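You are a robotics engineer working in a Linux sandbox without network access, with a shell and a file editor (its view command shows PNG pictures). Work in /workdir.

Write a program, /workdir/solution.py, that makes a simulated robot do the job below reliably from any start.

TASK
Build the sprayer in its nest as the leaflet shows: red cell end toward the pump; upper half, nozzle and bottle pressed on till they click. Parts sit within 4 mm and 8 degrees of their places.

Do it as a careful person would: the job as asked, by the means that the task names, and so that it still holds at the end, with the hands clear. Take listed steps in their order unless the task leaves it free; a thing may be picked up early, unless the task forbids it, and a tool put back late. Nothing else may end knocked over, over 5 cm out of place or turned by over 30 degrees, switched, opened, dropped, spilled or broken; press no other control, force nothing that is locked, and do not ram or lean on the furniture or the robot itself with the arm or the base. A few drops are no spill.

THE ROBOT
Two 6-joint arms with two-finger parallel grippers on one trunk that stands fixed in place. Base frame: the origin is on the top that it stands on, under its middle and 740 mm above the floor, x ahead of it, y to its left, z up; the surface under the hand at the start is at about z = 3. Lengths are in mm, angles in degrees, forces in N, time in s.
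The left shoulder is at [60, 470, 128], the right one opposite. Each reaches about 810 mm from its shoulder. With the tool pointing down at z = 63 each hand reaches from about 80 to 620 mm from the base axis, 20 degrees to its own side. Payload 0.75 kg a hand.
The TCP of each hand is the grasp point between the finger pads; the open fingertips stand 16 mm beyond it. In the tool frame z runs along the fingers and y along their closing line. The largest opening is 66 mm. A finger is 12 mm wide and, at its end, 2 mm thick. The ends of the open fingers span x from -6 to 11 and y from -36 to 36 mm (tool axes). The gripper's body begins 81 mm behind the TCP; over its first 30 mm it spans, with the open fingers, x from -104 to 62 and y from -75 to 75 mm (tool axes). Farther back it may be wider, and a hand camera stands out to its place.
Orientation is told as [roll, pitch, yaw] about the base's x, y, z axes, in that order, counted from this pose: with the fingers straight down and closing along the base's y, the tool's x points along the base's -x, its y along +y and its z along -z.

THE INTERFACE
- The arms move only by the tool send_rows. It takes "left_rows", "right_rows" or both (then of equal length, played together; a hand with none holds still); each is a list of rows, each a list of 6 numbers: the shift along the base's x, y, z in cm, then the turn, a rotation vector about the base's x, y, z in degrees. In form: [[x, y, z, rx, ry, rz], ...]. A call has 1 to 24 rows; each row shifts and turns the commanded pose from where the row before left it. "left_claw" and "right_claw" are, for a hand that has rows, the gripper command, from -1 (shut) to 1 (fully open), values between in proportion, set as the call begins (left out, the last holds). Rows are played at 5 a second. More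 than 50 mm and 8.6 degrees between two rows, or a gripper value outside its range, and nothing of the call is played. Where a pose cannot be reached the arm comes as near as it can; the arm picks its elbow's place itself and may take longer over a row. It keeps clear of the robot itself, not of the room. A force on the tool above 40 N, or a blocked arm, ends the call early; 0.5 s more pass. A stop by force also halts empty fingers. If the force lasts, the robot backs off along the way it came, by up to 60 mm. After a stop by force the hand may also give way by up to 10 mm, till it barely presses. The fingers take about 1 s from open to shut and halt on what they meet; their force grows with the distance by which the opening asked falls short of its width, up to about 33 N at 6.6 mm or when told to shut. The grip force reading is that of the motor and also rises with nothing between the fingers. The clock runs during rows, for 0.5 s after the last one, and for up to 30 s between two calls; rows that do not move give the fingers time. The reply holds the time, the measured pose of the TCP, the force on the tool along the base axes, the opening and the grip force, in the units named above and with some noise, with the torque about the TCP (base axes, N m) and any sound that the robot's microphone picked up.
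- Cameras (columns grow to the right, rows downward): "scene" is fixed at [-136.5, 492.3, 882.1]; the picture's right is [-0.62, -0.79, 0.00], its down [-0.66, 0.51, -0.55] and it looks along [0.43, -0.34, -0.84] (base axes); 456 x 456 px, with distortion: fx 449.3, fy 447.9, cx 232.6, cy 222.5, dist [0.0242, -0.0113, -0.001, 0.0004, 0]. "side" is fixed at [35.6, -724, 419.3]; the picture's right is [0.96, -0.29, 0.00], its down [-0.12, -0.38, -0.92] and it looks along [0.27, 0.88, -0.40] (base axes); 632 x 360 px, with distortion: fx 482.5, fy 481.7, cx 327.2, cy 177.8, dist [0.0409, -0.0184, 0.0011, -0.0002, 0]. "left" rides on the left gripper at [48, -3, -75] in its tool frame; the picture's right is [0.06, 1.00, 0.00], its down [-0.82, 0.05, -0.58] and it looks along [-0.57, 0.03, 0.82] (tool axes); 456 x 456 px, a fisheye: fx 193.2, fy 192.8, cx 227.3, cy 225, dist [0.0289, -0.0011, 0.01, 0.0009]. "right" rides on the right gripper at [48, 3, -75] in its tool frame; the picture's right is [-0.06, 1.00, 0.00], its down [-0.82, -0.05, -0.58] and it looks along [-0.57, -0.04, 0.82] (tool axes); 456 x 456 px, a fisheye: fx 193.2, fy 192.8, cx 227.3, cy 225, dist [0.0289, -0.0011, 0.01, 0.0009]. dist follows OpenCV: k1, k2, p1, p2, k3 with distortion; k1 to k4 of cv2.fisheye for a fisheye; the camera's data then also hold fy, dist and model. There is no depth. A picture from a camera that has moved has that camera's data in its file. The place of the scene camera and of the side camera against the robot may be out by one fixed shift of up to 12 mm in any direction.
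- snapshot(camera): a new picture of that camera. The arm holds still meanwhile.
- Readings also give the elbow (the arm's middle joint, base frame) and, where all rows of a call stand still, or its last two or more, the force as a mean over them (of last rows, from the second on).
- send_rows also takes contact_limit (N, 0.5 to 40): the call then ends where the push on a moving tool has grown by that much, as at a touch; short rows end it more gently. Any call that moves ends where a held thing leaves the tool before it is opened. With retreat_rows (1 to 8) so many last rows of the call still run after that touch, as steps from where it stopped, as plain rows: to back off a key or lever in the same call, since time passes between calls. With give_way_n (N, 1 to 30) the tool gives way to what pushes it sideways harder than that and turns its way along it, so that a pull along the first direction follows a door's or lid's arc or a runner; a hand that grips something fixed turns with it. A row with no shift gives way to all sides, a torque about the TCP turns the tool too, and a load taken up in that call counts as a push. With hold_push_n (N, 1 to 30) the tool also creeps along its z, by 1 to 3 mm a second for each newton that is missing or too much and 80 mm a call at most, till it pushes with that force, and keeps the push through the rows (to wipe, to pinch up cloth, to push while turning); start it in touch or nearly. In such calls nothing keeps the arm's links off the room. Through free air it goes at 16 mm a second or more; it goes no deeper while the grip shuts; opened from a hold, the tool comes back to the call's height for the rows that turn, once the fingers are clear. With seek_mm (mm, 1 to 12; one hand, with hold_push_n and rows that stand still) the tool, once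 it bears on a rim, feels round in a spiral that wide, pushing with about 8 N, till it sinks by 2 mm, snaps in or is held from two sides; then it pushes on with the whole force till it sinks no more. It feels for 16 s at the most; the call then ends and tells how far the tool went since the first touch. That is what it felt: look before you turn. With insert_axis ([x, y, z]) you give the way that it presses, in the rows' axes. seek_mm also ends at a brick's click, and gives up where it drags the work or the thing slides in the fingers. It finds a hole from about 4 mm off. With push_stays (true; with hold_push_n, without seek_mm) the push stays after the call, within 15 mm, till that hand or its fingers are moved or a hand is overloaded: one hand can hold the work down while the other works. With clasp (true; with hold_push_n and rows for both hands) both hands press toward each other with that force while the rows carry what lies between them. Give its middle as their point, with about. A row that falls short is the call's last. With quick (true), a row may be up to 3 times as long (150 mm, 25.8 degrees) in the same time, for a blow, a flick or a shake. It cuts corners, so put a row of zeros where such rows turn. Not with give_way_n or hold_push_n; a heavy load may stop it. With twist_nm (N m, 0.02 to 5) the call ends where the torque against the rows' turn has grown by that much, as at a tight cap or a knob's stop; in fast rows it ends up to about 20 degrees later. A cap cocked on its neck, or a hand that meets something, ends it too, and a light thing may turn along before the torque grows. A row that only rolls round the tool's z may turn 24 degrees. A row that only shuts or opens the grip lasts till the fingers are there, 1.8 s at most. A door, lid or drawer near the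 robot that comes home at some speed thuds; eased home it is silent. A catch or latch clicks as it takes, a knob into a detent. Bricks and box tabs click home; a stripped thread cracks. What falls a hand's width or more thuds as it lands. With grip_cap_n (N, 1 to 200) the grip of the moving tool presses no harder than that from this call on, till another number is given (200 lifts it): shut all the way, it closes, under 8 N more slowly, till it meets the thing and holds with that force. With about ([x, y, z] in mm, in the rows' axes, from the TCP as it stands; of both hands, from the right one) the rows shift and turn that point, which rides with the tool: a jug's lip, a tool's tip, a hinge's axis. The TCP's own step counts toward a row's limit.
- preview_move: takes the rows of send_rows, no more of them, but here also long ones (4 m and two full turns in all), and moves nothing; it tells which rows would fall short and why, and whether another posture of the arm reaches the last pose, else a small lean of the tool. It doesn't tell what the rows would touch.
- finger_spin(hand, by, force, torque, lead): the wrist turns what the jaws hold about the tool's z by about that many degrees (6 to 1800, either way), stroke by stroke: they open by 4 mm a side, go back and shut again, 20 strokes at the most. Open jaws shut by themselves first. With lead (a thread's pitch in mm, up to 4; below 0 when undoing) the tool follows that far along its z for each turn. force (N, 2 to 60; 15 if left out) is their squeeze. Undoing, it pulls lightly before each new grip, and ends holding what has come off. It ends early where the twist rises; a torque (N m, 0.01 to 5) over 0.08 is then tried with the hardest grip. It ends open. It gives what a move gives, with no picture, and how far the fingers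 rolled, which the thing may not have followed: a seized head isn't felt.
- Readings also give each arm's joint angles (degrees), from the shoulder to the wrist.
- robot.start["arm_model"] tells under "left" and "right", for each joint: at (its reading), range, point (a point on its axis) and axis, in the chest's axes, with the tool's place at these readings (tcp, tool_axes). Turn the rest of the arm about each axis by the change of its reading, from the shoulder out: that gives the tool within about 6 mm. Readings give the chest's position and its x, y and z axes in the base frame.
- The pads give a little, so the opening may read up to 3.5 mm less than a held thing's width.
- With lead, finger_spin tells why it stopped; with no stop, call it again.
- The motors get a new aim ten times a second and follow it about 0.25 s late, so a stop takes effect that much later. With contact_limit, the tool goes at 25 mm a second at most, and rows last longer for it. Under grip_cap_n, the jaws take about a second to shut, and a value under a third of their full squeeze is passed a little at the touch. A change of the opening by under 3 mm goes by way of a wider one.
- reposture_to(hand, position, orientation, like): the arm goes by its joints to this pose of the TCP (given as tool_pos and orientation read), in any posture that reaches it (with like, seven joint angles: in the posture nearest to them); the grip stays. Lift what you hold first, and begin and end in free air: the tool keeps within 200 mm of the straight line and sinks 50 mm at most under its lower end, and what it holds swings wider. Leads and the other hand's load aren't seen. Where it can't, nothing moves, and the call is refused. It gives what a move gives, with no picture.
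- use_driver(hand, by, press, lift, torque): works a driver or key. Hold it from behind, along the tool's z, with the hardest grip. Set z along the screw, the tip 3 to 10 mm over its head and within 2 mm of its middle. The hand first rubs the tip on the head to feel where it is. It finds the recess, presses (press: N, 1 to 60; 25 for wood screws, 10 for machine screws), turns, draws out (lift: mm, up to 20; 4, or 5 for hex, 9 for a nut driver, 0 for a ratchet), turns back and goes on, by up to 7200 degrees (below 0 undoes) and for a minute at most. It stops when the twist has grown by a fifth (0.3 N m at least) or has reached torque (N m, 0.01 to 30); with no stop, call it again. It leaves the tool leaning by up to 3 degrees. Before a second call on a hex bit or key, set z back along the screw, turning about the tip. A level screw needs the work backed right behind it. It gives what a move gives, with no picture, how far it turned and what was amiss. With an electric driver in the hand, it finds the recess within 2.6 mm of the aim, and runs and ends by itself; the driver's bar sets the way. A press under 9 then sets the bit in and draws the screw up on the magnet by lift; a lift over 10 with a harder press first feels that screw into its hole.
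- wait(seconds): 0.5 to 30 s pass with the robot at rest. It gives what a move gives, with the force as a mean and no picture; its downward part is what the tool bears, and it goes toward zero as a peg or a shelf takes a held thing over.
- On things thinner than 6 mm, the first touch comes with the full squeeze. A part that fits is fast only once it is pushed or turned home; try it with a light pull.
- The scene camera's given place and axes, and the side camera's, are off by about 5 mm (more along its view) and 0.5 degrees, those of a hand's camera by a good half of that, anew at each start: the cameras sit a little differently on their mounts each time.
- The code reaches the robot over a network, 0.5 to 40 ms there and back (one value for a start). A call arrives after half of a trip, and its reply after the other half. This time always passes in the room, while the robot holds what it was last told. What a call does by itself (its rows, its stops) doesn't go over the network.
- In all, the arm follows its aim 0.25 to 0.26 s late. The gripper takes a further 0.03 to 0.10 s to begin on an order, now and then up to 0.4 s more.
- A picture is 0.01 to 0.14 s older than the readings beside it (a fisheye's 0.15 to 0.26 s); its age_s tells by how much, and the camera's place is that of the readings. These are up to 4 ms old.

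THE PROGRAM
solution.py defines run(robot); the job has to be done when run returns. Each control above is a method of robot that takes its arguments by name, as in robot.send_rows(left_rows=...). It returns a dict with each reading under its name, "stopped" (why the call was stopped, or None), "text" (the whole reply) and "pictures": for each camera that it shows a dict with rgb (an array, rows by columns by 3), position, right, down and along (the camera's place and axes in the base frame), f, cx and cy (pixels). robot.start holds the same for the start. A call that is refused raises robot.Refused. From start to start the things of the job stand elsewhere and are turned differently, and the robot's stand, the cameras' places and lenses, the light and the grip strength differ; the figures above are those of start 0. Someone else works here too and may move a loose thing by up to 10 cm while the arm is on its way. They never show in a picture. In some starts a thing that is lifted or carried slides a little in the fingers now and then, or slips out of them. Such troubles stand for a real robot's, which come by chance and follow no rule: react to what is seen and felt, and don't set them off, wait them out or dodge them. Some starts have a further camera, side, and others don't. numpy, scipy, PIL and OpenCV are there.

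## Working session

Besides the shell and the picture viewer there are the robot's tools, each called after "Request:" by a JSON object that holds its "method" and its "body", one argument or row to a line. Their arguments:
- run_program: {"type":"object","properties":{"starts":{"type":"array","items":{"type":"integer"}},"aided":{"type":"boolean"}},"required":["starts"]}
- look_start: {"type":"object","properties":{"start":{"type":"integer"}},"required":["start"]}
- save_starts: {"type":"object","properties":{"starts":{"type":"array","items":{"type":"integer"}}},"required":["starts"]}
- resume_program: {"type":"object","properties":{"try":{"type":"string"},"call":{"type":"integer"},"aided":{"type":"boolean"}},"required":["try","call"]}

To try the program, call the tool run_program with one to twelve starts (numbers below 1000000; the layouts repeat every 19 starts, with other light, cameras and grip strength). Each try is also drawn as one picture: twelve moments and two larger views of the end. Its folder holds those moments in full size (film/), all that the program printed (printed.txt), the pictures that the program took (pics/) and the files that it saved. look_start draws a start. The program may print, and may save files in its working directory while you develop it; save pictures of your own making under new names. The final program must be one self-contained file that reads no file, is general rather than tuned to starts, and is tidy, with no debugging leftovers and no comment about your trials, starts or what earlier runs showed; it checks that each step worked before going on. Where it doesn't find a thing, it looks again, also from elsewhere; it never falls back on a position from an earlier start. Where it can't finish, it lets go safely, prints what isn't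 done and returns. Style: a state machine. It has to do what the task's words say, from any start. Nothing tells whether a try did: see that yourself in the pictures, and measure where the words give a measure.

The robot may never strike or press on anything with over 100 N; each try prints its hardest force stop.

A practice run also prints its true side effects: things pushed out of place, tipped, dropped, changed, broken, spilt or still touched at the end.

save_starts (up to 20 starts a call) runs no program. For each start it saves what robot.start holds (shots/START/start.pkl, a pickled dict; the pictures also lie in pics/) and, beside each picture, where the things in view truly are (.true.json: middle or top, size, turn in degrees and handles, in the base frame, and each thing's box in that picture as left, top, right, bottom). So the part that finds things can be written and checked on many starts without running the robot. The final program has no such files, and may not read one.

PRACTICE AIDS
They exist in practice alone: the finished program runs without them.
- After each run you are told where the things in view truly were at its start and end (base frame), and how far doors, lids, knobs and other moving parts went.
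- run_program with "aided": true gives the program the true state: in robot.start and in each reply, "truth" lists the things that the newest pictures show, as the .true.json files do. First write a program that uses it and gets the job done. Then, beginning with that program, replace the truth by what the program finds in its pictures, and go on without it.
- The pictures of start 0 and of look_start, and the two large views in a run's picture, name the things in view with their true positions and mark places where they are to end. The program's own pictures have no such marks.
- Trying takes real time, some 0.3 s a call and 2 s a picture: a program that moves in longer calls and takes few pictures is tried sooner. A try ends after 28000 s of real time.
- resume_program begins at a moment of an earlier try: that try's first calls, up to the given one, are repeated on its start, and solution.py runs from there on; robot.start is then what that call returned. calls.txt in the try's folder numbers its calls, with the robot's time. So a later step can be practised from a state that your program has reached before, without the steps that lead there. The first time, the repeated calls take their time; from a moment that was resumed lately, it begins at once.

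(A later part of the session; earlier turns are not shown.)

```bash
cd /workdir; ls; wc -l src/*; cat mk.sh; cat src/g_job.py
```

```text
__pycache__
dev
mk.sh
mont.py
old
pics
runs
shots
solution.py
src
src_044
src_046
src_048
src_049
start0
v.png
v2.png
x1.py
  128 src/a_geom.py
   82 src/b_shapes.py
  266 src/c_vision.py
  239 src/d_arm.py
  110 src/e_parts.py
  432 src/f_cell.py
  532 src/g_job.py
 1789 total
#!/bin/sh
cd /workdir; cat src/[a-h]_*.py dev/devlog.py $3 > solution.py; [ -n "$1" ] && echo "RESUME = ('$1', $2)" >> solution.py; python -m py_compile solution.py


# ---------------------------------------------------------------- the job

class Job(Bench):
    """The state machine. Each state is a method that gives the next one, or raises Trouble."""

    PATIENCE, GROOVE = 8, 2.2

    def __init__(self, robot):
        super().__init__(robot)
        self.thing, self.arm, self.parking = self.nest, None, None
        self.stocked = [thing for thing in self.things.values() if thing.part.stock is not None]
        self.setbacks = dict.fromkeys(self.world.things, 0)
        self.inspected, self.nudges, self.tamps, self.verdicts, self.done = False, 0, 0, {}, False

    def run(self, state=None):
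        state = state or self.take_bearings
        while state:
            dbg('STATE', state.__name__, self.thing.name, 'call', len(self.robot.log) - 1)  #DEV
            checkpoint(self, state.__name__)  #DEV
            try:
                state = state()
            except (Trouble, self.robot.Refused) as trouble:
                print('Setback:', trouble)
                dbg('SETBACK', trouble)  #DEV
                self.setbacks[self.thing] += 1
                onward = self.recover if self.setbacks[self.thing] <= self.PATIENCE else self.give_up
                state = {self.give_up: self.withdraw, self.withdraw: None}.get(state, onward)

    # ---- where things belong

    def target(self, thing):
        housing = self.lower.pose if self.lower in self.seated and thing is not self.lower else self.nest.pose @ HOUSING_IN_NEST
        return housing @ thing.part.seat

    def offset(self, thing):
        """How far a part is from its place, along and about its own axes."""
        return gap(inv(self.target(thing)) @ thing.pose, np.eye(4)) * thing.freedom

    def sits(self, thing, aside, proud, askew):
        """Whether the pictures put a part this near to its place."""
        off = self.offset(thing)
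        dbg('   offset', thing.name, off.round(1), self.robot.rel(thing.name))  #DEV
        return norm(off[:2]) < aside and off[2] < proud and norm(off[3:]) < askew

    def latches(self):
        """The seated parts that should each have given one click."""
        return [thing for thing in self.seated if thing is self.upper or thing.part.entry is not None]

    def book(self, thing):
        """Count a part as seated."""
        self.seated.append(thing)
        if thing is self.lower:
            thing.freedom = np.array([1, 1, 0, 0, 0, 1.0])
            self.world.suppose(thing, frame((*thing.own[:2, 3], HOUSING_IN_NEST[2, 3]), (0, 0, heading(thing.own))), np.ones(6))
        if thing is self.upper:
            self.upper.known, self.lower.shape = False, CLOSED

    def unbook(self, thing):
        """Count a part as lying loose about its seat."""
        self.seated.remove(thing)
        if thing is self.lower:
            thing.freedom, self.verdicts = np.ones(6), {}
        if thing is self.upper:
            self.lower.shape = LOWER
        self.world.suppose(thing, self.target(thing), np.full(6, 2))

    def miss(self, *things):
        """Count parts that are not seen in their seats as lost."""
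        for self.thing in things:
            self.unbook(self.thing)
            self.thing.known = False
        raise Trouble('the %s has left its seat' % self.thing.name)

    def patch(self, thing, pose, margin):
        """Points that cover the ground under a thing and a margin round it."""
        low, high = thing.shape.points.min(0) - margin, thing.shape.points.max(0) + margin
        spread = [np.linspace(low[k], high[k], int((high[k] - low[k]) / 6) + 2) for k in range(3)]
        grid = np.stack(np.meshgrid(*spread), -1).reshape(-1, 3)
        return np.unique((carry(pose, grid) * [1, 1, 0] / 6).round(), axis=0) * 6

    def in_the_way(self, thing):
        return self.relief(self.patch(thing, thing.pose, 20), [(LOWER, self.target(self.lower))]).max() > 0

    def free_places(self, thing):
        """Poses in which a part can be put down on level ground, clear of everything else; the nearest first."""
        bodies = [(other.shape, other.pose) for other in self.others(thing) + [self.nest]] + [(LOWER, self.target(self.lower))]
        spots = [carry(self.nest.own, (x, y, 0)) for x in range(-200, 261, 25) for y in range(-150, 451, 25)]
        spots.sort(key=lambda spot: norm(spot - self.nest.own[:3, 3]) + 0.5 * norm(spot - thing.pose[:3, 3])
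                   + 2 * max(230 - norm(spot), 0))
        aim = heading(self.target(thing))
        for spot in spots:
            if np.ptp(self.relief(spot + box(-18, 18, -18, 18, 0, 0), bodies)) < 0.5:
                for yaw in (aim, aim + 90, aim - 90, heading(thing.pose)):
                    pose = frame(spot, (0, 0, yaw)) @ thing.part.rest
                    points = self.patch(thing, pose, 22)
                    ground = self.relief(points, bodies)
                    if np.ptp(ground) < 0.5 and ground[0] < 10 and not self.intrusion(points):
                        yield raised(pose, ground[0])

    def relay(self, thing):
        """The best free place to put a part down at on its way to its seat: the cost, the way there, the pose."""
        best = 12, None, None
        for number, pose in zip(range(60), self.free_places(thing)):
            onward = self.plan(thing, pose, self.target(thing))[0] + number / 30
            if onward < best[0]:
                cost, way = self.plan(thing, thing.pose, pose)
                best = min(best, (cost + onward, way, pose), key=lambda option: option[0])
            if best[0] < 1 + number / 8:
                break
        return best

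    def place_within_reach(self, arm):
        """A free place that the arm can reach with what it holds, or None."""
        poses = (pose for _, pose in zip(range(200), self.free_places(arm.held)))
        tools = ((pose, pose @ self.carriage(arm)) for pose in poses)
        return next((pose for pose, tool in tools if arm.posture(tool, 3) is not None and self.cramped(tool) < 20), None)

    # ---- steps that several states share

    def holding(self, height, shift=(0, 0, 0)):
        """The tool pose that has the held part at a height over its place, shifted along its own axes."""
        return raised(self.target(self.thing) @ frame(shift), height) @ inv(self.thing.own)

    def run_up(self, thing, back, height=0.3):
        """The tool pose that has a held nozzle or bottle this far short of its place, slewed to clear the robot's stand."""
        entry = thing.part.entry
        tip = entry * (thing.shape.points @ entry).max()
        for slew in sorted(range(-20, 21), key=abs):
            pose = raised(self.target(thing) @ frame(tip - entry * back, (0, 0, slew)) @ frame(-tip), height)
            if norm(carry(pose, thing.shape.points)[:, :2]).min() > self.STAND:
                break
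        return pose @ inv(thing.own)

    def pick_up(self, way):
        self.arm = way[0]
        self.pinch(self.thing, *way)
        self.tamps, self.verdicts = 0, {}
        self.rise(self.arm)
        self.watch(self.arm)

    def rise(self, arm):
        """Lift the hand; a nozzle or bottle that is on the sprayer is first drawn off it."""
        thing = arm.held
        if thing and thing.part.entry is not None and norm(self.offset(thing)[:3]) < thing.part.free - 4:
            self.draw_off(arm)
        self.hover(arm, raised(arm.pose(), 10), 4, learn=0)
        self.hover(arm, raised(arm.pose(), max(70 - arm.pose()[2, 3], 0)), 15, still=2)

    def draw_off(self, arm):
        """Take the held nozzle or bottle back along its way on, till it is clear."""
        part = arm.held.part
        if self.offset(arm.held)[:3] @ part.entry > -10:
            arm.go(self.run_up(arm.held, 12), 3, learn=0)
        arm.go(self.run_up(arm.held, part.free), 4, still=2, learn=0.3)

    def tap(self, shift, lookout=None):
        """Line the held part up over its seat and lower it till it touches."""
        arm, thing = self.arm, self.thing
        half = thing in (self.lower, self.upper)
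        weight, height = (1, 1, 0.25, *[1.3 if half else 0.2] * 3), 8 if half else 7
        if self.offset(thing)[2] < thing.part.free - 2:
            arm.go(raised(arm.pose(), thing.part.free + 2 - self.offset(thing)[2]), 5, still=1, learn=0)
        arm.go(self.holding(thing.part.free, shift), 8, still=2)
        self.watch(arm, lookout)
        if half:
            arm.settle(self.holding(thing.part.free, shift), 1.5, weight)
            arm.go(moved(self.holding(0, shift), arm.sweep(height)), 5, still=2, learn=0.3)
            self.watch(arm, lookout)
        arm.settle(moved(self.holding(0, shift), arm.sweep(height)), 0.6 if half else 0.5, weight)
        arm.touch_down(max(self.offset(thing)[2], height) + 10, 5)
        self.jostle()

    def bring(self):
        """Carry the held part to just over its seat."""
        self.travel(self.arm, self.holding(self.thing.part.free + 22))
        lookout = self.post_lookout(self.arm, self.target(self.thing)) if self.thing is self.upper else None
        if lookout:
            self.world.loosen(self.thing, np.full(6, 1.5))
        self.watch(self.arm, lookout)
        self.hover(self.arm, self.holding(self.thing.part.free + 9), 12, still=2)
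        return lookout

    def seating(self):
        """The state that takes the held part on."""
        part = self.thing.part
        if self.parking is not None:
            return self.park
        if self.thing is self.upper:
            return self.close
        return self.push if part.entry is not None else self.slot if part.ledge else self.bed if part.drop else self.lay

    # ---- states

    def take_bearings(self):
        """Calibrate both hand cameras on their fingers and on the nest."""
        views = {}
        for arm in self.arms:
            arm.sync()
            for _ in range(4):
                views[arm] = arm.snap()
                if self.calibrate(arm, views[arm]):
                    break
                arm.go(moved(arm.pose(), (-30, 0, 0)), still=3, opening=66)
            else:
                views[arm] = arm.snap()
        for arm in reversed(self.arms):
            inward = -np.sign(arm.pivots[0, 1])
            for y, enough in ((-130, 0.87), (0, 0.82), (-250, 0.75), (100, 0.7), (None, 0.65)):
                if self.orient(arm, views[arm], enough) or y is None:
                    break
                self.travel(arm, frame((self.nest.own[0, 3] + 20 if self.nest.known else 240, inward * y, 200)) @ DOWN)
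                views[arm] = arm.snap()
        if not self.nest.known:
            raise Trouble('the nest was not found')
        for thing in self.things.values():
            thing.own = self.nest.own @ frame((0, 280 * (thing in (self.lower, self.upper)), 0))
        return self.choose

    def choose(self):
        """Take the leaflet's next part; but first clear the nest, and look the inside over before it is closed."""
        for thing in self.stocked:
            self.world.suppose(thing, self.nest.own @ thing.part.stock, (1, 1, 0.3, 0.5, 0.5, 1))
        if self.world.clicks < len(self.latches()):
            return self.press
        todo = [thing for thing in self.things.values() if thing not in self.seated]
        if not todo:
            return self.review
        self.thing, self.parking = todo[0], None
        if self.thing is self.upper and not self.inspected:
            return self.find if not self.upper.known else self.move_aside if self.in_the_way(self.upper) else self.inspect
        if self.thing is self.lower and self.lower.known:
            for thing in (self.things['cell'], self.things['pump'], self.upper):
                if thing not in self.seated and (not thing.known or self.in_the_way(thing)):
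                    self.thing = thing
                    return self.move_aside if thing.known else self.find
        return self.fetch if self.thing.known else self.find

    def find(self):
        """Find the part; a lower half, cell or pump that lies about its seat may not have to be taken up again."""
        thing, self.arm = self.thing, self.search(self.thing)
        if self.arm is None:
            print('The %s was not found.' % thing.name)
            return self.give_up
        unchecked = (thing is self.lower or self.lower in self.seated and thing.part.drop) and thing not in self.verdicts
        return self.check if unchecked and self.sits(thing, 6, 9, 16) else self.choose

    def fetch(self):
        """Pick the part up for its seat."""
        thing = self.thing
        self.stocked = [other for other in self.stocked if other is not thing]
        cost, way = self.plan(thing, thing.pose, self.target(thing))
        if cost > 5 and thing.part.entry is None and self.relay(thing)[0] + 2 < min(cost, 11):
            return self.move_aside
        if way is None:
            thing.known = False
            raise Trouble('the %s lies where no hand can take it' % thing.name)
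        self.pick_up(way)
        return self.seating()

    def move_aside(self):
        """Pick the part up for a free place from which it can go on to its seat."""
        _, way, self.parking = self.relay(self.thing)
        if way is None:
            self.thing.known = False
            raise Trouble('the %s cannot be moved to a free place' % self.thing.name)
        self.pick_up(way)
        return self.park

    def park(self):
        """Put the held part down at its free place."""
        arm, thing = self.arm, self.thing

        def tool(height):
            return raised(self.parking, height) @ self.carriage(arm)
        self.travel(arm, tool(65 if self.dangles(arm) else 30))
        self.look(arm, thing)
        arm.go(tool(8), 8, still=2)
        arm.settle(tool(7), 1.5)
        arm.touch_down(25, 3)
        self.let_go(arm)
        self.world.suppose(thing, self.parking, (2, 2, 1, 1, 1, 2))
        return self.choose

    def lay(self):
        """Lower the lower half into the nest; where it does not go down, lift it, look and try again."""
        shift = np.zeros(3)
        self.bring()
        for _ in range(4):
            self.tap(shift)
            self.watch(self.arm)
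            if self.sits(self.lower, 5, 6.5, 4):
                return self.release
            shift[:2] = np.clip(shift[:2] - 0.4 * self.offset(self.lower)[:2], -2, 2)
        raise Trouble('the lower half does not go down into the nest')

    def close(self):
        """Lower the upper half on to the lower one, under the other hand's camera, till it sinks over the plates."""
        lookout, aim = self.bring(), np.array([-0.2, 0.8, 0])
        self.inspected, shift = False, aim.copy()
        for attempt in range(4):
            self.tap(shift, lookout)
            if self.world.clicks > 0:
                return self.release
            self.watch(self.arm, lookout)
            if self.sits(self.upper, 3.2, 4.8 if attempt < 3 else 8, 4):
                return self.release
            shift[:2] = np.clip(shift + 0.5 * (aim - self.offset(self.upper)[:3]), -2.5, 2.5)[:2]
        raise Trouble('the upper half does not go down on the lower one')

    def bed(self):
        """Lower the cell or pump as far into its bed as the fingers can go, and let it settle."""
        arm, part = self.arm, self.thing.part
        self.bring()
        arm.go(self.holding(part.free), 8, still=2)
        self.watch(arm)
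        arm.settle(moved(self.holding(part.drop), arm.sweep(3)), 0.5, (1, 1, 0.3, 0.2, 0.2, 0.3))
        arm.touch_down(self.offset(self.thing)[2] - part.drop - 0.7, 2)
        self.let_go(arm, 2.5)
        return self.check

    def tamp(self):
        """Rub a cell or pump that has come to rest on a rim along its bed, till it drops in."""
        thing, off = self.thing, self.offset(self.thing)
        self.tamps += 1
        top = raised(thing.pose, thing.shape.points[:, 2].max())[:3, 3]
        arm = self.poke(carry(inv(self.lower.pose), top), 6, self.arm)
        if arm:
            downhill = self.target(thing)[:3, 0] * np.sign(off[4] - off[0])
            arm.go(moved(arm.pose(), 4 * downhill - [0, 0, 3]), 2, still=2, learn=0)
            arm.ease()
            self.hover(arm, raised(arm.pose(), 8), 4, learn=0)
            self.hover(arm, raised(arm.pose(), 25), 15, still=4, opening=66)
            self.arm = arm
        return self.check

    def slot(self):
        """Set the collar or a plate into its groove. Its height there is felt against that on the ground beside it."""
        arm, thing = self.arm, self.thing
        beside, step = thing.part.ledge
        self.bring()
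        self.tap(np.array(beside))
        on_ledge, before, shift = arm.q, arm.q, np.zeros(3)

        def height(q):
            return (arm.pose(q) @ thing.own)[2, 3]
        for attempt in range(5):
            shift[2] = np.clip(height(on_ledge) - step - self.target(thing)[2, 3], -2.5, 4)
            self.tap(shift)
            self.watch(arm)
            proud, sunk = height(arm.q) - height(on_ledge) + step, height(before) - height(arm.q)
            dbg('   felt', round(proud, 2), round(sunk, 2))  #DEV
            looks_in = self.offset(thing)[2] < 1 and proud > -1.6 and (proud < 0 or attempt > 1)
            if self.sits(thing, 3, 7, 6) and (abs(proud) < 0.75 or attempt and abs(sunk - self.GROOVE) < 0.75 or looks_in):
                return self.release
            before = arm.q
            shift[:2] = np.clip(shift[:2] - 0.4 * self.offset(thing)[:2], -2, 2)
        raise Trouble('the %s does not go down into its groove' % thing.name)

    def push(self):
        """Push the held nozzle or bottle on till it clicks; one that meets a rim is drawn back and lined up again."""
        arm, thing, part = self.arm, self.thing, self.thing.part

        def tool(back, height=0.3):
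            return self.run_up(thing, back, height)
        self.travel(arm, tool(part.free, 30))
        self.watch(arm)
        self.hover(arm, tool(part.free, 10), 10, still=2)
        self.watch(arm)
        arm.settle(tool(part.free, 8), 1)
        for _ in range(3):
            self.draw_off(arm)
            self.watch(arm)
            arm.settle(tool(part.free), 0.6, (1, 1, 1, 0.4, 0.4, 0.4))
            self.sits(thing, 0, 0, 0)  #DEV
            for back in np.linspace(part.free, 3, round(part.free / 3))[1:]:
                arm.go(tool(back), 5, still=2, learn=0.4)
                dbg('   push', self.offset(thing).round(1), arm.force.round(1))  #DEV
            way, idle = self.target(thing)[:3, :3] @ part.entry, arm.force
            for back in np.arange(1, -22, -2):
                off = self.offset(thing)[:3]
                astray = (idle - arm.force) @ way > 12 or off @ part.entry > 8 or abs(off[2]) > 3.3
                if astray or self.world.clicks != len(self.latches()):
                    break
                arm.go(tool(back), 30, still=3, learn=0)
                dbg('   push', self.offset(thing).round(1), arm.force.round(1))  #DEV
            self.jostle(2.5)
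            if self.world.clicks > len(self.latches()):
                return self.release
            if self.world.clicks < len(self.latches()):
                raise Trouble('a latch has come undone')
        raise Trouble('the %s does not click' % thing.name)

    def release(self):
        """Let go of a part that is in its place."""
        self.let_go(self.arm)
        return self.check

    def check(self):
        """See that the part that was let go lies in its seat. A click is proof enough."""
        thing = self.thing
        self.jostle()
        self.world.suppose(thing, self.target(thing), (2.5, 2.5, 3, 6, 6, 4) if thing.part.drop else np.full(6, 2))
        if thing is self.upper or thing.part.entry is not None:
            self.book(thing)
            return self.press if thing is self.upper else self.choose
        limits = (5, 4, 2.6) if thing is self.lower else (4.2, 2.7, 7) if thing.part.drop else (3.5, 3, 7)
        seen = self.look(self.arm, thing) if thing is not self.lower else {}
        for turn, enough in ((0, 0.8 if thing.part.ledge else 1), (40, 0.6), (-40, 0.6), (None, 0.55)):
            if seen.get(thing, 0) > enough and self.sits(thing, *limits):
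                self.book(thing)
                self.verdicts[thing] = True
                return self.choose if self.lower in seen else self.inspect
            if turn is not None:
                seen = self.survey(carry(thing.pose, thing.shape.points.mean(0)), turn, thing, slant=22 * bool(thing.part.drop))
        thing.known = thing in seen
        if thing.known and thing.part.drop and self.tamps < 2 and self.sits(thing, 6, 9, 16):
            return self.tamp
        self.verdicts[thing] = False
        raise Trouble('the %s does not lie in its seat' % thing.name)

    def inspect(self):
        """See that the lower half still lies in the nest and, before it is closed, that all parts still lie in it."""
        closing, housing_seen = self.thing is self.upper, False
        doubted = [thing for thing in self.seated if closing and thing is not self.lower and not self.verdicts.get(thing)]
        for turn, y in ((0, 10), (40, -50), (-40, 60)):
            for thing in doubted:
                self.world.suppose(thing, self.target(thing), np.full(6, 1.5))
            seen = self.survey(carry(self.lower.pose, (-35, y, 0)), turn, *doubted)
            if seen.get(self.lower, 0) > 0.55:
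                housing_seen = True
                doubted = [thing for thing in doubted if not (seen.get(thing, 0) > 0.55 and self.sits(thing, 4.5, 3.5, 8))]
                if not doubted:
                    self.inspected = closing
                    return self.choose
        return self.miss(*doubted if housing_seen else [self.lower])

    def press(self):
        """Press the upper half home with shut fingertips; if a click is still missing, the last latch is done over."""
        self.thing, before = self.upper, self.world.clicks
        for point in PRESS_POINTS:
            arm = self.poke(point, 16, self.arm)
            if arm:
                self.arm = arm
                self.hover(arm, raised(arm.pose(), 25), 8, learn=0)
                if self.world.clicks >= min(before + 1, len(self.latches())):
                    return self.choose
        self.thing = self.latches()[-1]
        self.unbook(self.thing)
        raise Trouble('the %s has not clicked' % self.thing.name)

    def review(self):
        """Look the finished sprayer over."""
        outer = [self.things['nozzle'], self.things['bottle']]
        doubted = list(outer)
        for turn in (0, 40, -40):
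            self.jostle(1.5)
            for thing in outer:
                self.world.suppose(thing, self.target(thing), np.full(6, 1.5))
            seen = self.survey(carry(self.lower.pose, (-40, -30, 0)), turn, *outer)
            doubted = [thing for thing in doubted if not (thing in seen and self.sits(thing, 4, 4, 8))]
            if not doubted:
                self.done = self.sits(self.lower, 4, 1, 2.5)
                return self.withdraw if self.sits(self.lower, 1.5, 1, 2.5) or self.nudges > 1 else self.centre
        print('The %s has clicked, but is not seen in its place.' % doubted[0].name)
        return self.withdraw

    def centre(self):
        """Bring the sprayer to the middle of the nest's play, by closing the fingers where its handle belongs."""
        self.thing, self.nudges = self.lower, self.nudges + 1
        way = self.plan(self.upper, self.target(self.lower), self.target(self.lower))[1]
        if way is None:
            return self.withdraw
        arm, grip, hold, _ = way

        def over(height):
            return raised(self.target(self.lower), height) @ hold
        self.travel(arm, over(40), opening=grip.width + 2 * grip.room)
        self.look(arm)
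        arm.go(over(14), 10, still=2)
        self.look(arm)
        arm.go(over(0), 5, still=2, learn=0.3)
        arm.settle(over(0), 0.6, (1, 1, 0.6, 0.6, 0.6, 1.2))
        arm.play([], 8, opening=grip.width - 5)
        self.let_go(arm)
        return self.choose

    def recover(self):
        """Get the hands free of whatever went wrong, and go on from what is left."""
        for arm in self.arms:
            arm.play([], 3)
            if arm.held and arm.opening < arm.grip.width - 4.2:
                self.world.suppose(arm.held, arm.held.pose, np.ones(6))
                arm.held.known, arm.held = False, None
            if arm.held and self.world.clicks > len(self.latches()):
                return self.release
            if arm.pose()[2, 3] < 65:
                self.rise(arm)
        if not self.nest.known:
            return self.take_bearings
        if not (self.arm and self.arm.held):
            inner = self.lower in self.seated and (self.thing.part.drop or self.thing.part.ledge)
            return self.inspect if inner else self.choose
        undone = self.world.clicks < len(self.latches()) or self.thing is self.upper and not self.inspected
        if self.parking is None and (undone or self.dangles(self.arm) or self.setbacks[self.thing] % 3 == 0):
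            self.parking = self.place_within_reach(self.arm)
            if self.thing is self.lower:
                self.things['cell'].known = self.things['pump'].known = False
        return self.seating()

    def give_up(self):
        """Put down what is held."""
        for arm in self.arms:
            if arm.held and self.world.clicks <= len(self.latches()):
                self.rise(arm)
                self.arm, self.thing, self.parking = arm, arm.held, self.place_within_reach(arm)
                if self.parking is not None:
                    self.park()
        return self.withdraw

    def withdraw(self):
        """Say what is not done, let go and take both hands away."""
        todo = [name for name, thing in self.things.items() if thing not in self.seated]
        print('The sprayer is built.' if self.done else 'Not done: ' + (', '.join(todo) or 'not all parts hold or sit well'))
        for arm in self.arms:
            if arm.held:
                arm.touch_down(120, 3)
                self.let_go(arm)
        for arm in self.arms:
            self.send_home(arm)
        return None
```

```bash
cd /workdir; cat src/a_geom.py src/b_shapes.py src/c_vision.py
```

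```text
import math

import cv2
import numpy as np
from scipy.spatial import ConvexHull
from scipy.spatial.transform import Rotation

RAD = math.pi / 180
DOWN = np.diag([-1.0, 1.0, -1.0, 1.0])


# ---------------------------------------------------------------- geometry (mm, degrees)

def frame(place=(0, 0, 0), turn=(0, 0, 0)):
    """A pose from a place and a rotation vector."""
    pose = np.eye(4)
    pose[:3, :3] = cv2.Rodrigues(np.asarray(turn, float) * RAD)[0]
    pose[:3, 3] = place
    return pose


def spin(x=0.0, y=0.0, z=0.0):
    return frame(turn=(x, y, z))


def inv(pose):
    back = np.eye(4)
    back[:3, :3] = pose[:3, :3].T
    back[:3, 3] = -pose[:3, :3].T @ pose[:3, 3]
    return back


def carry(pose, points):
    return np.asarray(points, float) @ pose[:3, :3].T + pose[:3, 3]


def gap(to, start):
    """Shift and rotation vector, in the base axes, that lead from one pose to another."""
    turn = Rotation.from_matrix(to[:3, :3] @ start[:3, :3].T).as_rotvec() / RAD
    return np.r_[to[:3, 3] - start[:3, 3], turn]


def moved(pose, step):
    """The pose shifted and, given six numbers, also turned about itself, in the base axes."""
    new = pose.copy()
    new[:3, 3] += step[:3]
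    if len(step) > 3:
        new[:3, :3] = frame(turn=step[3:])[:3, :3] @ pose[:3, :3]
    return new


def raised(pose, height):
    return moved(pose, (0, 0, height))


def norm(vectors):
    return np.linalg.norm(vectors, axis=-1)


def unit(vectors):
    return vectors / np.maximum(norm(vectors), 1e-9)[..., None]


def heading(pose):
    return math.atan2(pose[1, 0], pose[0, 0]) / RAD


def box(x0, x1, y0, y1, z0, z1):
    return np.array([[x, y, z] for x in (x0, x1) for y in (y0, y1) for z in (z0, z1)], float)


def lathe(axis, *rings, centre=(0, 0, 0)):
    """A round body about the x (0) or y (1) axis, from (station, radius) pairs."""
    angle = np.arange(24) * 15 * RAD
    points = np.vstack([np.c_[np.full(24, at), r * np.cos(angle), r * np.sin(angle)] for at, r in rings])
    return (points[:, [1, 0, 2]] if axis else points) + centre


class Shape:
    """A body made of convex solids, each with the tint that sets it off from its background."""

    def __init__(self, *solids):
        self.solids, self.tints = solids, np.array([tint for tint, _ in solids])
        self.points = np.vstack([points for _, points in solids])
        planes, edges, first, count = [], [], [0], 0
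        for number, (_, points) in enumerate(solids):
            hull = ConvexHull(points)
            _, kept, face = np.unique(hull.equations.round(5), axis=0, return_index=True, return_inverse=True)
            face = face.ravel() + first[-1]
            for i, (corners, beside) in enumerate(zip(hull.simplices + count, hull.neighbors)):
                edges += [(corners[k - 1], corners[k - 2], face[i], face[j], number)
                          for k, j in enumerate(beside) if face[i] < face[j]]
            planes.append(hull.equations[kept])
            first.append(first[-1] + len(kept))
            count += len(points)
        self.planes, self.edges, self.first = np.vstack(planes), np.array(edges), first[:-1]

    def outline(self, eye, spacing):
        """Points spread over the solids' outlines as seen from the eye, their outward directions and solids."""
        facing = self.planes[:, :3] @ eye + self.planes[:, 3] > 0
        edges = self.edges[(facing[self.edges[:, 2]] != facing[self.edges[:, 3]]) & (self.tints[self.edges[:, 4]] != '')]
        a, b = self.points[edges[:, 0]], self.points[edges[:, 1]]
        length = norm(unit(b - eye) - unit(a - eye))
        reach = np.r_[0, np.cumsum(length)]
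        along = np.arange(spacing / 2, reach[-1], spacing)
        i = np.searchsorted(reach, along) - 1
        share = (along - reach[i]) / length[i]
        points = a[i] + (b[i] - a[i]) * share[:, None]
        out = unit(np.cross(b[i] - a[i], points - eye))
        bulge = self.planes[edges[i, 2], :3] + self.planes[edges[i, 3], :3]
        return points, out * np.sign((out * bulge).sum(1))[:, None], edges[i, 4]

    def pierced(self, eye, points, margin=0.0):
        """Where the ray to each point enters each solid, as a share of its length; inf where it misses."""
        rate = (points - eye) @ self.planes[:, :3].T
        at = (margin - self.planes[:, 3] - self.planes[:, :3] @ eye) / np.where(np.abs(rate) < 1e-9, 1e-9, rate)
        enter = np.maximum.reduceat(np.where(rate <= -1e-9, at, 0), self.first, axis=1)
        leave = np.minimum.reduceat(np.where(rate > -1e-9, at, np.inf), self.first, axis=1)
        return np.where(enter < leave, enter, np.inf)

    def from_above(self, pose, count=90):
        """The outline of the body in this pose as it shows from straight above: points, outward directions, tints."""
        eye = carry(inv(pose), pose[:3, 3] + [0, 0, 3000])
        points, out, solids = self.outline(eye, np.ptp(self.points, axis=0).max() / 3000 / 40)
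        tints, depth = self.tints[solids], self.pierced(eye, points + out)
        shows = np.flatnonzero(~(((tints[:, None] == self.tints) & np.isfinite(depth)) | (depth < 1)).any(1))
        shows = shows[np.linspace(0, len(shows) - 1, min(count, len(shows))).astype(int)]
        return carry(pose, points[shows]), out[shows] @ pose[:3, :3].T, tints[shows]


# ---------------------------------------------------------------- shapes of the things, in their own frames

def finger_shape(opening):
    """Both fingers in the tool frame: a wedge at the end of each, and an envelope of the rest."""
    tip = [[-1.7, 0.1, 15.4], [7.7, 0.1, 15.4], [-1.7, 2.6, 15.4], [7.7, 2.6, 15.4],
           [-20, 5.2, -35], [15, 5.2, -35], [-20, 24.3, -35], [17.8, 24.3, -35]]
    root = [[-9, 7.5, 0], [10.6, 7.5, 0], [-21, 4, -33], [-32, 4, -70], [25, 4, -70], [-32, 42, -70], [25, 42, -70],
            [18, 28, -33]]
    return Shape(*[(tint, (np.array(points) + [0, opening / 2, 0]) * [1, side, 1]) for side in (-1, 1)
                   for tint, points in (('dark', tip), ('', root), ('', box(-30, 19, 22, 90, -80, -35)))])


def slab(length, width, height, centre=(0, 0, 0)):
    """A grey plate; the skirt leaves out its lower edges, which lie in shade."""
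    x, y = length / 2, width / 2
    return [('grey', box(-x, x, -y, y, 0, height) + centre), ('', box(-x - 2, x + 2, -y - 2, y + 2, 0, 1) + centre)]


def post(x, y, angle):
    """One of the nest's chamfered posts, by the middle of its inner face and the way that it stands off."""
    profile = [(0, 8), (7.1, 8), (7.1, 25.8), (3, 25.8), (0, 22.8)]
    return 'dark', carry(frame((x, y, 0), (0, 0, angle)), [[out, side, z] for out, z in profile for side in (-5.6, 5.6)])


def oval(angles, width, height, power):
    """Points (x, z) on a rounded oval."""
    wave = np.c_[np.cos(angles * RAD), np.sin(angles * RAD)]
    return np.sign(wave) * np.abs(wave) ** (2 / power) * [width, height]


def trough(outer, inner, y0, y1):
    """A thin wall between two (x, z) curves, drawn out along y, as convex strips."""
    return [np.array([[x, y, z] for x, z in np.r_[outer[i:i + 2], inner[i:i + 2]] for y in (y0, y1)])
            for i in range(len(outer) - 1)]


def housing(side, depth, power, profile, *extras):
    """A housing half, below (-1) or above (1) the parting plane: barrel along y, handle toward -x."""
    angles = np.linspace(0, 180, 11)
    solids = trough(oval(angles, 31, depth, power), oval(angles, 28.5, depth - 2.5, power), -99.8, 99.8)
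    angles = np.linspace(0, 180, 7)
    solids += [carry(frame((0, -58.2, 0), (0, 0, 90)), strip)
               for strip in trough(oval(angles, 14, 14, 2), oval(angles, 13, 13, 2), 26, 34.5)]
    outer = np.array([(-30, 88.8), (-85.5, 92.4), (-143.6, 96.4), (-149.4, 95), (-149.8, 31.4), (-145, 20.2),
                      (-136.4, 11.6), (-123.4, 8.1), (-75, 5.1), (-30, 2.2)])
    inner = np.array([(-30, 53), (-61.4, 56.4), (-121, 59.2), (-131.5, 55.5), (-135.2, 39.5), (-131.1, 30.4),
                      (-124, 24), (-110.8, 22), (-75, 20.4), (-30, 18.6)])
    across = unit(outer - inner)
    for i in range(len(outer) - 1):
        solids.append(np.array([[*point, z] for inset, z in profile for k in (i, i + 1)
                                for point in (outer[k] - inset * across[k], inner[k] + inset * across[k])]))
    solids.append(np.array([[x, y, z] for inset, z in profile for x in (-30, inset - 43) for y in (10, 70)]))
    for y, fillet in ((54, -6), (19.2, 7.4)):
        solids.append(np.array([[*point, z] for point in ((-43, y), (-43 - abs(fillet), y), (-43, y + fillet))
                                for _, z in profile[:2]]))
    return Shape(*[('shell', solid * [1, 1, side]) for solid in solids + list(extras)])


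def end_plate(half_thickness):
    rim = oval(np.arange(28) * 360 / 28, 28.1, 16.8, 2.46)
    return 'white', np.array([[x, y, z] for x, z in rim for y in (-half_thickness, half_thickness)])


NEST_AND_TRAY = Shape(*slab(220.4, 240.2, 8), *slab(269.1, 179.3, 6, (20, -245.6, 0)),
                      ('dark', box(-85.6, 8, 64.4, 88, 8, 13.4)), ('dark', box(-66.4, 7.7, 9.3, 15.9, 8, 13.4)),
                      post(90.6, 89.3, 0), post(90.4, -82.1, 0), post(25.8, -86.2, 180),
                      post(-5.9, 2.3, -90), post(-79.9, 98.2, 90), post(-93.2, 59.9, 180))
LOWER = housing(-1, 17.9, 2.5, [(-0.2, 0), (0.1, 1), (5, 13.5)], box(29, 32.6, -11.7, 79.6, 0, 3.4))
UPPER = housing(1, 18.9, 2.74, [(0.2, 0), (0.4, 10.7), (1.5, 12.6)])
CLOSED = Shape(*LOWER.solids, *[(tint, points + [0, 0, 0.8]) for tint, points in UPPER.solids])
CELL = Shape(('cell', lathe(0, (-24.3, 7), (24.3, 7))))
PUMP = Shape(('any', lathe(0, (-30, 11.4), (-29, 12.2), (1, 12.2))), ('white', lathe(0, (1, 12.5), (28.5, 12.5), (29.5, 11.5))),
             ('dark', lathe(0, (20, 12.6), (22, 12.6))))
COLLAR = Shape(('white', lathe(0, (-11.3, 12.2), (11.3, 12.2))), ('white', lathe(0, (-11.3, 13.2), (-8.3, 13.2))),
               ('white', lathe(0, (8.3, 13.2), (11.3, 13.2))))
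MUZZLE = Shape(end_plate(2.4), ('white', lathe(1, (-2.4, 3.9), (-9.7, 3.9), (-10.7, 2.9))))
PANEL = Shape(end_plate(3.0))
NOZZLE = Shape(('blue', lathe(1, (10, 8.45), (-6.7, 8.45), (-9.8, 5.6), (-10.1, 1.5))))
BOTTLE = Shape(('pale', lathe(0, (-54.5, 16), (-51, 18), (18.8, 18), (30.4, 9.4))),
               ('pale', lathe(0, (30.4, 9.4), (52.3, 9.4), (53.8, 8.2))))


# ---------------------------------------------------------------- pictures and what they tell

class View:
    """One picture of a hand's fisheye camera."""

    def __init__(self, picture):
        self.rgb = cv2.GaussianBlur(picture['rgb'].astype(np.float32), (0, 0), 0.5)
        self.focal = np.array([picture['f'], picture['fy']])
        self.centre = np.array([picture['cx'], picture['cy']])
        self.dist = np.array(picture['dist'])
        u, _, v = np.linalg.svd(np.array([picture['right'], picture['down'], picture['along']]).T)
        self.told = frame(picture['position'])
        self.told[:3, :3] = u @ v
        self.pose = self.told
        red, green, blue = cv2.split(self.rgb + 8)
        cool = 2 * (blue - red) / (blue + red)
        self.tints = {'dark': -np.log(red + green + blue + 70), 'white': blue / 128, 'shell': blue / 128,
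                      'grey': cool, 'blue': cool, 'pale': blue / 128 + 3 * cool, 'cream': red / 128 - 2 * cool,
                      'cell': (red + blue - 2 * green) / 250, 'any': cv2.merge([green / 128, cool * 2])}

    def pixels(self, points):
        local = carry(inv(self.pose), points)
        off = np.maximum(norm(local[..., :2]), 1e-9)
        angle = np.arctan2(off, local[..., 2])
        bent = angle * np.polyval(np.r_[self.dist[::-1], 1], angle ** 2)
        return self.centre + self.focal * local[..., :2] * (bent / off)[..., None]

    def covers(self, pixels):
        """Whether pixels lie in the lens's circle and above the gripper's body."""
        return (norm(pixels - self.centre) < 1.1 * self.focal[0]) & (pixels[..., 1] < self.centre[1] + 0.6 * self.focal[1])

    def edges(self, pixels, normals, tints, span):
        """How far along each normal the nearest clear fall of its tint lies; nan where there is none."""
        steps = np.arange(-span - 1, span + 1.01, 0.5)
        found = np.full(len(pixels), np.nan)
        for tint in set(tints):
            i = np.flatnonzero(tints == tint)
            line = pixels[i, None] + normals[i, None] * steps[None, :, None]
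            side = normals[i, None, ::-1] * [1, -1]
            level = sum(cv2.remap(self.tints[tint], (line + k * side).astype(np.float32), None, cv2.INTER_LINEAR)
                        for k in (-1, 0, 1)) / 3
            fall = level[:, :-2] - level[:, 2:]
            fall = (norm(fall) if tint == 'any' else fall) * self.covers(line[:, 1:-1])
            peak = (fall[:, 1:-1] >= fall[:, :-2]) & (fall[:, 1:-1] >= fall[:, 2:])
            merit = np.where(peak, fall[:, 1:-1], 0) * np.exp(-0.5 * (steps[2:-2] / (0.8 * span)) ** 2)
            row, j = np.arange(len(i)), merit.argmax(1)
            a, b, c = fall[row, j], fall[row, j + 1], fall[row, j + 2]
            fine = np.clip(0.5 * (a - c) / np.minimum(a - 2 * b + c, -1e-9), -0.5, 0.5)
            found[i] = np.where(merit[row, j] > 0.04, steps[j + 2] + 0.5 * fine, np.nan)
        return found

    def sample(self, tint, points, blocked):
        """A tint at rows of points in space; nan where the picture does not show them."""
        pixels = self.pixels(points).astype(np.float32)
        shows = self.covers(pixels) & ~blocked(points.reshape(-1, 3)).reshape(points.shape[:2])
        return np.where(shows, cv2.remap(self.tints[tint], pixels, None, cv2.INTER_LINEAR), np.nan)

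    def slopes(self, tint, ground):
        """For sixteen headings, how clearly a tint falls that way at each point of a level grid."""
        pixels = self.pixels(ground).astype(np.float32)
        headings = np.arange(16) * math.pi / 8
        fall = np.zeros((16, *ground.shape[:2]), np.float32)
        for plane in cv2.split(self.tints[tint]):
            plane = cv2.GaussianBlur(plane, (0, 0), 0.8)
            steep = np.hypot(*[cv2.Sobel(plane, -1, *order) for order in ((1, 0), (0, 1))]) / 8
            steep, level = [cv2.remap(image, pixels, None, cv2.INTER_LINEAR) for image in (steep, plane)]
            bearing = np.arctan2(-cv2.Sobel(level, -1, 1, 0), -cv2.Sobel(level, -1, 0, 1))
            agree = np.cos(bearing - headings[:, None, None].astype(np.float32))
            agree = np.abs(agree) if tint == 'any' else np.maximum(agree, 0)
            fall = np.maximum(fall, agree ** 8 * np.clip(steep / 0.04 - 0.2, 0, 1))
        return np.array([cv2.dilate(image, np.ones((3, 3))) for image in fall * self.covers(pixels)])

    def spot(self, shape, rest, blocked, turns=None, count=6):
        """The poses, with their merits, at which the outline of a body lying like `rest` best matches the picture."""
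        points, out, tints = shape.from_above(rest)
        middle = points.mean(0)
        radius = norm(points[:, :2] - middle[:2]).max()
        step = float(np.clip(radius / 22, 1.2, 3))
        cells = int(min(1.25 * self.pose[2, 3] + radius / 2, 200 * step) / step)
        x, y = np.meshgrid(*[self.pose[axis, 3] + np.arange(-cells, cells + 1) * step for axis in (0, 1)], indexing='ij')
        ground = np.dstack([x, y, 0 * x + middle[2]])
        coarse = ground[::4, ::4]
        hidden = blocked(coarse.reshape(-1, 3)).reshape(coarse.shape[:2]) | ~self.covers(self.pixels(coarse))
        hidden = np.kron(hidden, np.ones((4, 4), bool))[:len(x), :len(x)]
        pad = int(radius / step) + 2
        falls = {tint: np.pad(np.where(hidden, np.float32(0.2), self.slopes(tint, ground)), ((0, 0), (pad, pad), (pad, pad)),
                              constant_values=0.2) for tint in set(tints)}
        best, turned = np.zeros(x.shape, np.float32), np.zeros(x.shape)
        for turn in np.arange(*(turns or (0, 360)), min(2 * step / radius / RAD, 8)):
            swing = spin(z=turn)
            offsets = (carry(swing, points - middle)[:, :2] / step).round().astype(int) + pad
            sectors = ((np.arctan2(out[:, 1], out[:, 0]) / RAD + turn) / 22.5).round().astype(int) % 16
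            merit = np.zeros(x.shape, np.float32)
            for (i, j), sector, tint in zip(offsets, sectors, tints):
                merit += falls[tint][sector, i:i + len(x), j:j + len(x)]
            turned[merit > best], best = turn, np.maximum(merit, best)
        found = []
        for _ in range(count):
            i, j = np.unravel_index(cv2.GaussianBlur(best, (0, 0), 0.6).argmax(), best.shape)
            found.append((float(best[i, j]) / len(points), frame(ground[i, j], (0, 0, turned[i, j])) @ frame(-middle) @ rest))
            best[norm(ground - ground[i, j]) < 0.4 * radius] = 0
        return found


def support(normals):
    """How firmly edge points with these normals pin an outline down, both ways across the picture."""
    return math.sqrt(np.linalg.det(normals.T @ normals + 0.01 * len(normals) * np.eye(2)))


class Thing:
    """A body with its believed pose: in the base frame, or in the tool frame of the arm that holds it."""

    def __init__(self, name, shape, world):
        self.name, self.shape = name, shape
        self.own, self.holder, self.known = np.eye(4), None, False
        self.freedom, self.bed, self.least = np.ones(6), None, 0.0
        self.slot = world.enlist(np.ones(6))

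    @property
    def pose(self):
        return self.holder.pose() @ self.own if self.holder else self.own

    def state(self):
        return self.own

    def restore(self, state, change):
        self.own = state @ frame(change[:3], change[3:])


class World:
    """One Kalman filter over the poses of all things and the errors of both arms' readings."""

    def __init__(self):
        self.cov = np.zeros((0, 0))
        self.things, self.arms, self.clicks = [], [], 0

    def enlist(self, doubt):
        start = len(self.cov)
        self.cov = np.pad(self.cov, (0, len(doubt)))
        slot = np.arange(start, len(self.cov))
        self.cov[slot, slot] = np.square(doubt)
        return slot

    def add(self, name, shape):
        self.things.append(Thing(name, shape, self))
        return self.things[-1]

    def suppose(self, thing, pose, doubt, holder=None):
        """Believe a new pose, with this doubt along and about the thing's own axes."""
        thing.own, thing.holder, thing.known = pose, holder, True
        self.cov[thing.slot] = self.cov[:, thing.slot] = 0
        self.loosen(thing, doubt)

    def loosen(self, thing, doubt):
        self.cov[thing.slot, thing.slot] += np.square(doubt * thing.freedom)

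    def hinge(self, thing, angle, doubt):
        """Believe that a held thing has swung between the pads by about this angle, and may have slid along them."""
        pad, axis = thing.holder.grip.point, thing.own[1, :3]
        thing.own = thing.own @ frame(pad, axis * angle) @ frame(-pad)
        slides = np.c_[thing.own[[0, 2], :3], np.zeros((2, 3))] / 2
        ways = np.vstack([slides, np.r_[np.cross(pad, axis) * RAD, axis]]) * thing.freedom * doubt
        self.cov[np.ix_(thing.slot, thing.slot)] += ways.T @ ways

    def outline(self, view, thing, poses):
        """The points of a thing's outline that should show as edges, with their outward directions and tints.

        Also gives what share of the whole outline they are.
        """
        eye, pose = view.pose[:3, 3], poses[thing]
        size = np.ptp(thing.shape.points, axis=0).max() / norm(carry(pose, thing.shape.points.mean(0)) - eye)
        points, out, solids = thing.shape.outline(carry(inv(pose), eye), np.clip(size / 25, 0.008, 0.03))
        points, out, tints = carry(pose, points), out @ pose[:3, :3].T, thing.shape.tints[solids]
        probes, cues = points + out * 0.006 * norm(points - eye)[:, None], tints.astype(object)
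        if thing.holder:
            cues[tints == 'white'] = 'any'

        def shown(other, among):
            back, margin = inv(poses[other]), 1.2 if other is not thing and other.holder else 0.0
            depth = other.shape.pierced(carry(back, eye), carry(back, probes[among]), margin)
            alike = (tints[among, None] == other.shape.tints) & np.isfinite(depth)
            on_grey = np.isfinite(depth.min(1)) & (other.shape.tints[depth.argmin(1)] == 'grey')
            cues[among[on_grey & (tints[among] == 'shell')]] = 'cream'
            return among[~(alike | (depth < 1)).any(1)]
        whole = shown(thing, np.arange(len(points)))
        shows = whole[view.covers(view.pixels(points[whole]))]
        for other in poses:
            if other is not thing and other is not thing.bed:
                shows = shown(other, shows)
        return (points[shows], out[shows], cues[shows]), len(shows) / max(len(whole), 1)

    def equations(self, view, arm, thing, sample, span, hint=None):
        """Misfits of a thing's outline in pixels, and how they change with each of the filter's unknowns."""
        points, out, tints = sample
        pixels = view.pixels(points)
        slope = np.stack([view.pixels(points + 0.1 * axis) - pixels for axis in np.eye(3)], 1) / 0.1
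        run = np.einsum('ni,nij->nj', np.cross(out, unit(points - view.pose[:3, 3])), slope)
        normals = unit(run[:, ::-1] * [1, -1])
        normals *= np.sign(np.einsum('ni,nij,nj->n', out, slope, normals))[:, None]
        if hint is None:
            misfit = view.edges(pixels, normals, tints, span)
        else:
            misfit = ((view.pixels(carry(view.pose @ hint @ inv(thing.pose), points)) - pixels) * normals).sum(1)
        pull = np.einsum('nij,nj->ni', slope, normals)
        rows = np.zeros((len(points), len(self.cov)))
        pose = thing.pose
        rows[:, thing.slot] = np.c_[pull @ pose[:3, :3], np.cross(points - pose[:3, 3], pull) @ pose[:3, :3] * RAD]
        for mover, sign in ((arm, -1), (thing.holder, 1)):
            if mover and thing.holder is not arm:
                rows[:, mover.slot] = sign * np.c_[pull, np.cross(points - mover.pose()[:3, 3], pull) * RAD] @ mover.error_map()
        view.last = pixels  #DEV
        return misfit, rows, normals

    def fit(self, view, arm, things, hints=None):
        """Fit the things' outlines to a picture. Gives for each the share of its visible outline that was
        found, and the share that is visible. Hints are rough poses in the camera's frame to start from.
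        """
        owners = self.things + self.arms
        states = [owner.state() for owner in owners]
        change, size = np.zeros(len(self.cov)), len(self.cov)
        scores, info = {}, np.zeros((size, size))
        spans = {}
        for shrink in (8,) * 2 * bool(hints) + (1, 1, 0.7, 0.5, 0.35, 0.25, 0.15, 0, 0):
            view.pose = arm.pose() @ arm.mount
            poses = {thing: thing.pose for thing in self.things if thing.known}
            info, pull = np.zeros((size, size)), np.zeros(size)
            view.marks = []  #DEV
            for thing in things:
                sample, visible = self.outline(view, thing, poses)
                if len(sample[0]) < 8 or visible < thing.least:
                    scores[thing] = (0.0, 0.0)
                    continue
                if thing not in spans:
                    rows = self.equations(view, arm, thing, sample, 2)[1]
                    spans[thing] = min(2.5 * np.sqrt(((rows @ self.cov) * rows).sum(1).mean()), 14)
                span = 2 + shrink * spans[thing]
                misfit, rows, normals = self.equations(view, arm, thing, sample, span, hints[thing] if shrink > 1 else None)
                view.marks.append((view.last, misfit))  #DEV
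                scores[thing] = (support(normals[np.abs(misfit) < 1]) / support(normals), visible)
                spread, misfit = span / 4, np.nan_to_num(misfit, nan=1e3)
                weight = (1 + (misfit / spread) ** 2) ** -1.5 / min(spread, 4) ** 2 * min(0.3, 30 / len(misfit))
                info += rows.T @ (rows * weight[:, None])
                pull += rows.T @ (weight * misfit)
            change = self.cov @ np.linalg.solve(np.eye(size) + info @ self.cov, pull + info @ change)
            for owner, state in zip(owners, states):
                owner.restore(state, change[owner.slot])
        cov = np.linalg.solve(np.eye(size) + self.cov @ info, self.cov)
        self.cov = (cov + cov.T) / 2
        view.pose = arm.pose() @ arm.mount
        return scores

    def listen(self, reply):
        """Keep count of the latches that are engaged."""
        heard = str(reply.get('heard'))
        self.clicks += heard.count('snap') - heard.count('pop')
        if reply.get('heard'): dbg('   HEARD', heard, self.clicks)  #DEV

    def memo(self):
        return self.cov.copy(), [owner.state() for owner in self.things + self.arms]

    def recall(self, memo):
        self.cov = memo[0].copy()
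        for owner, state in zip(self.things + self.arms, memo[1]):
            owner.restore(state, np.zeros(len(owner.slot)))
```

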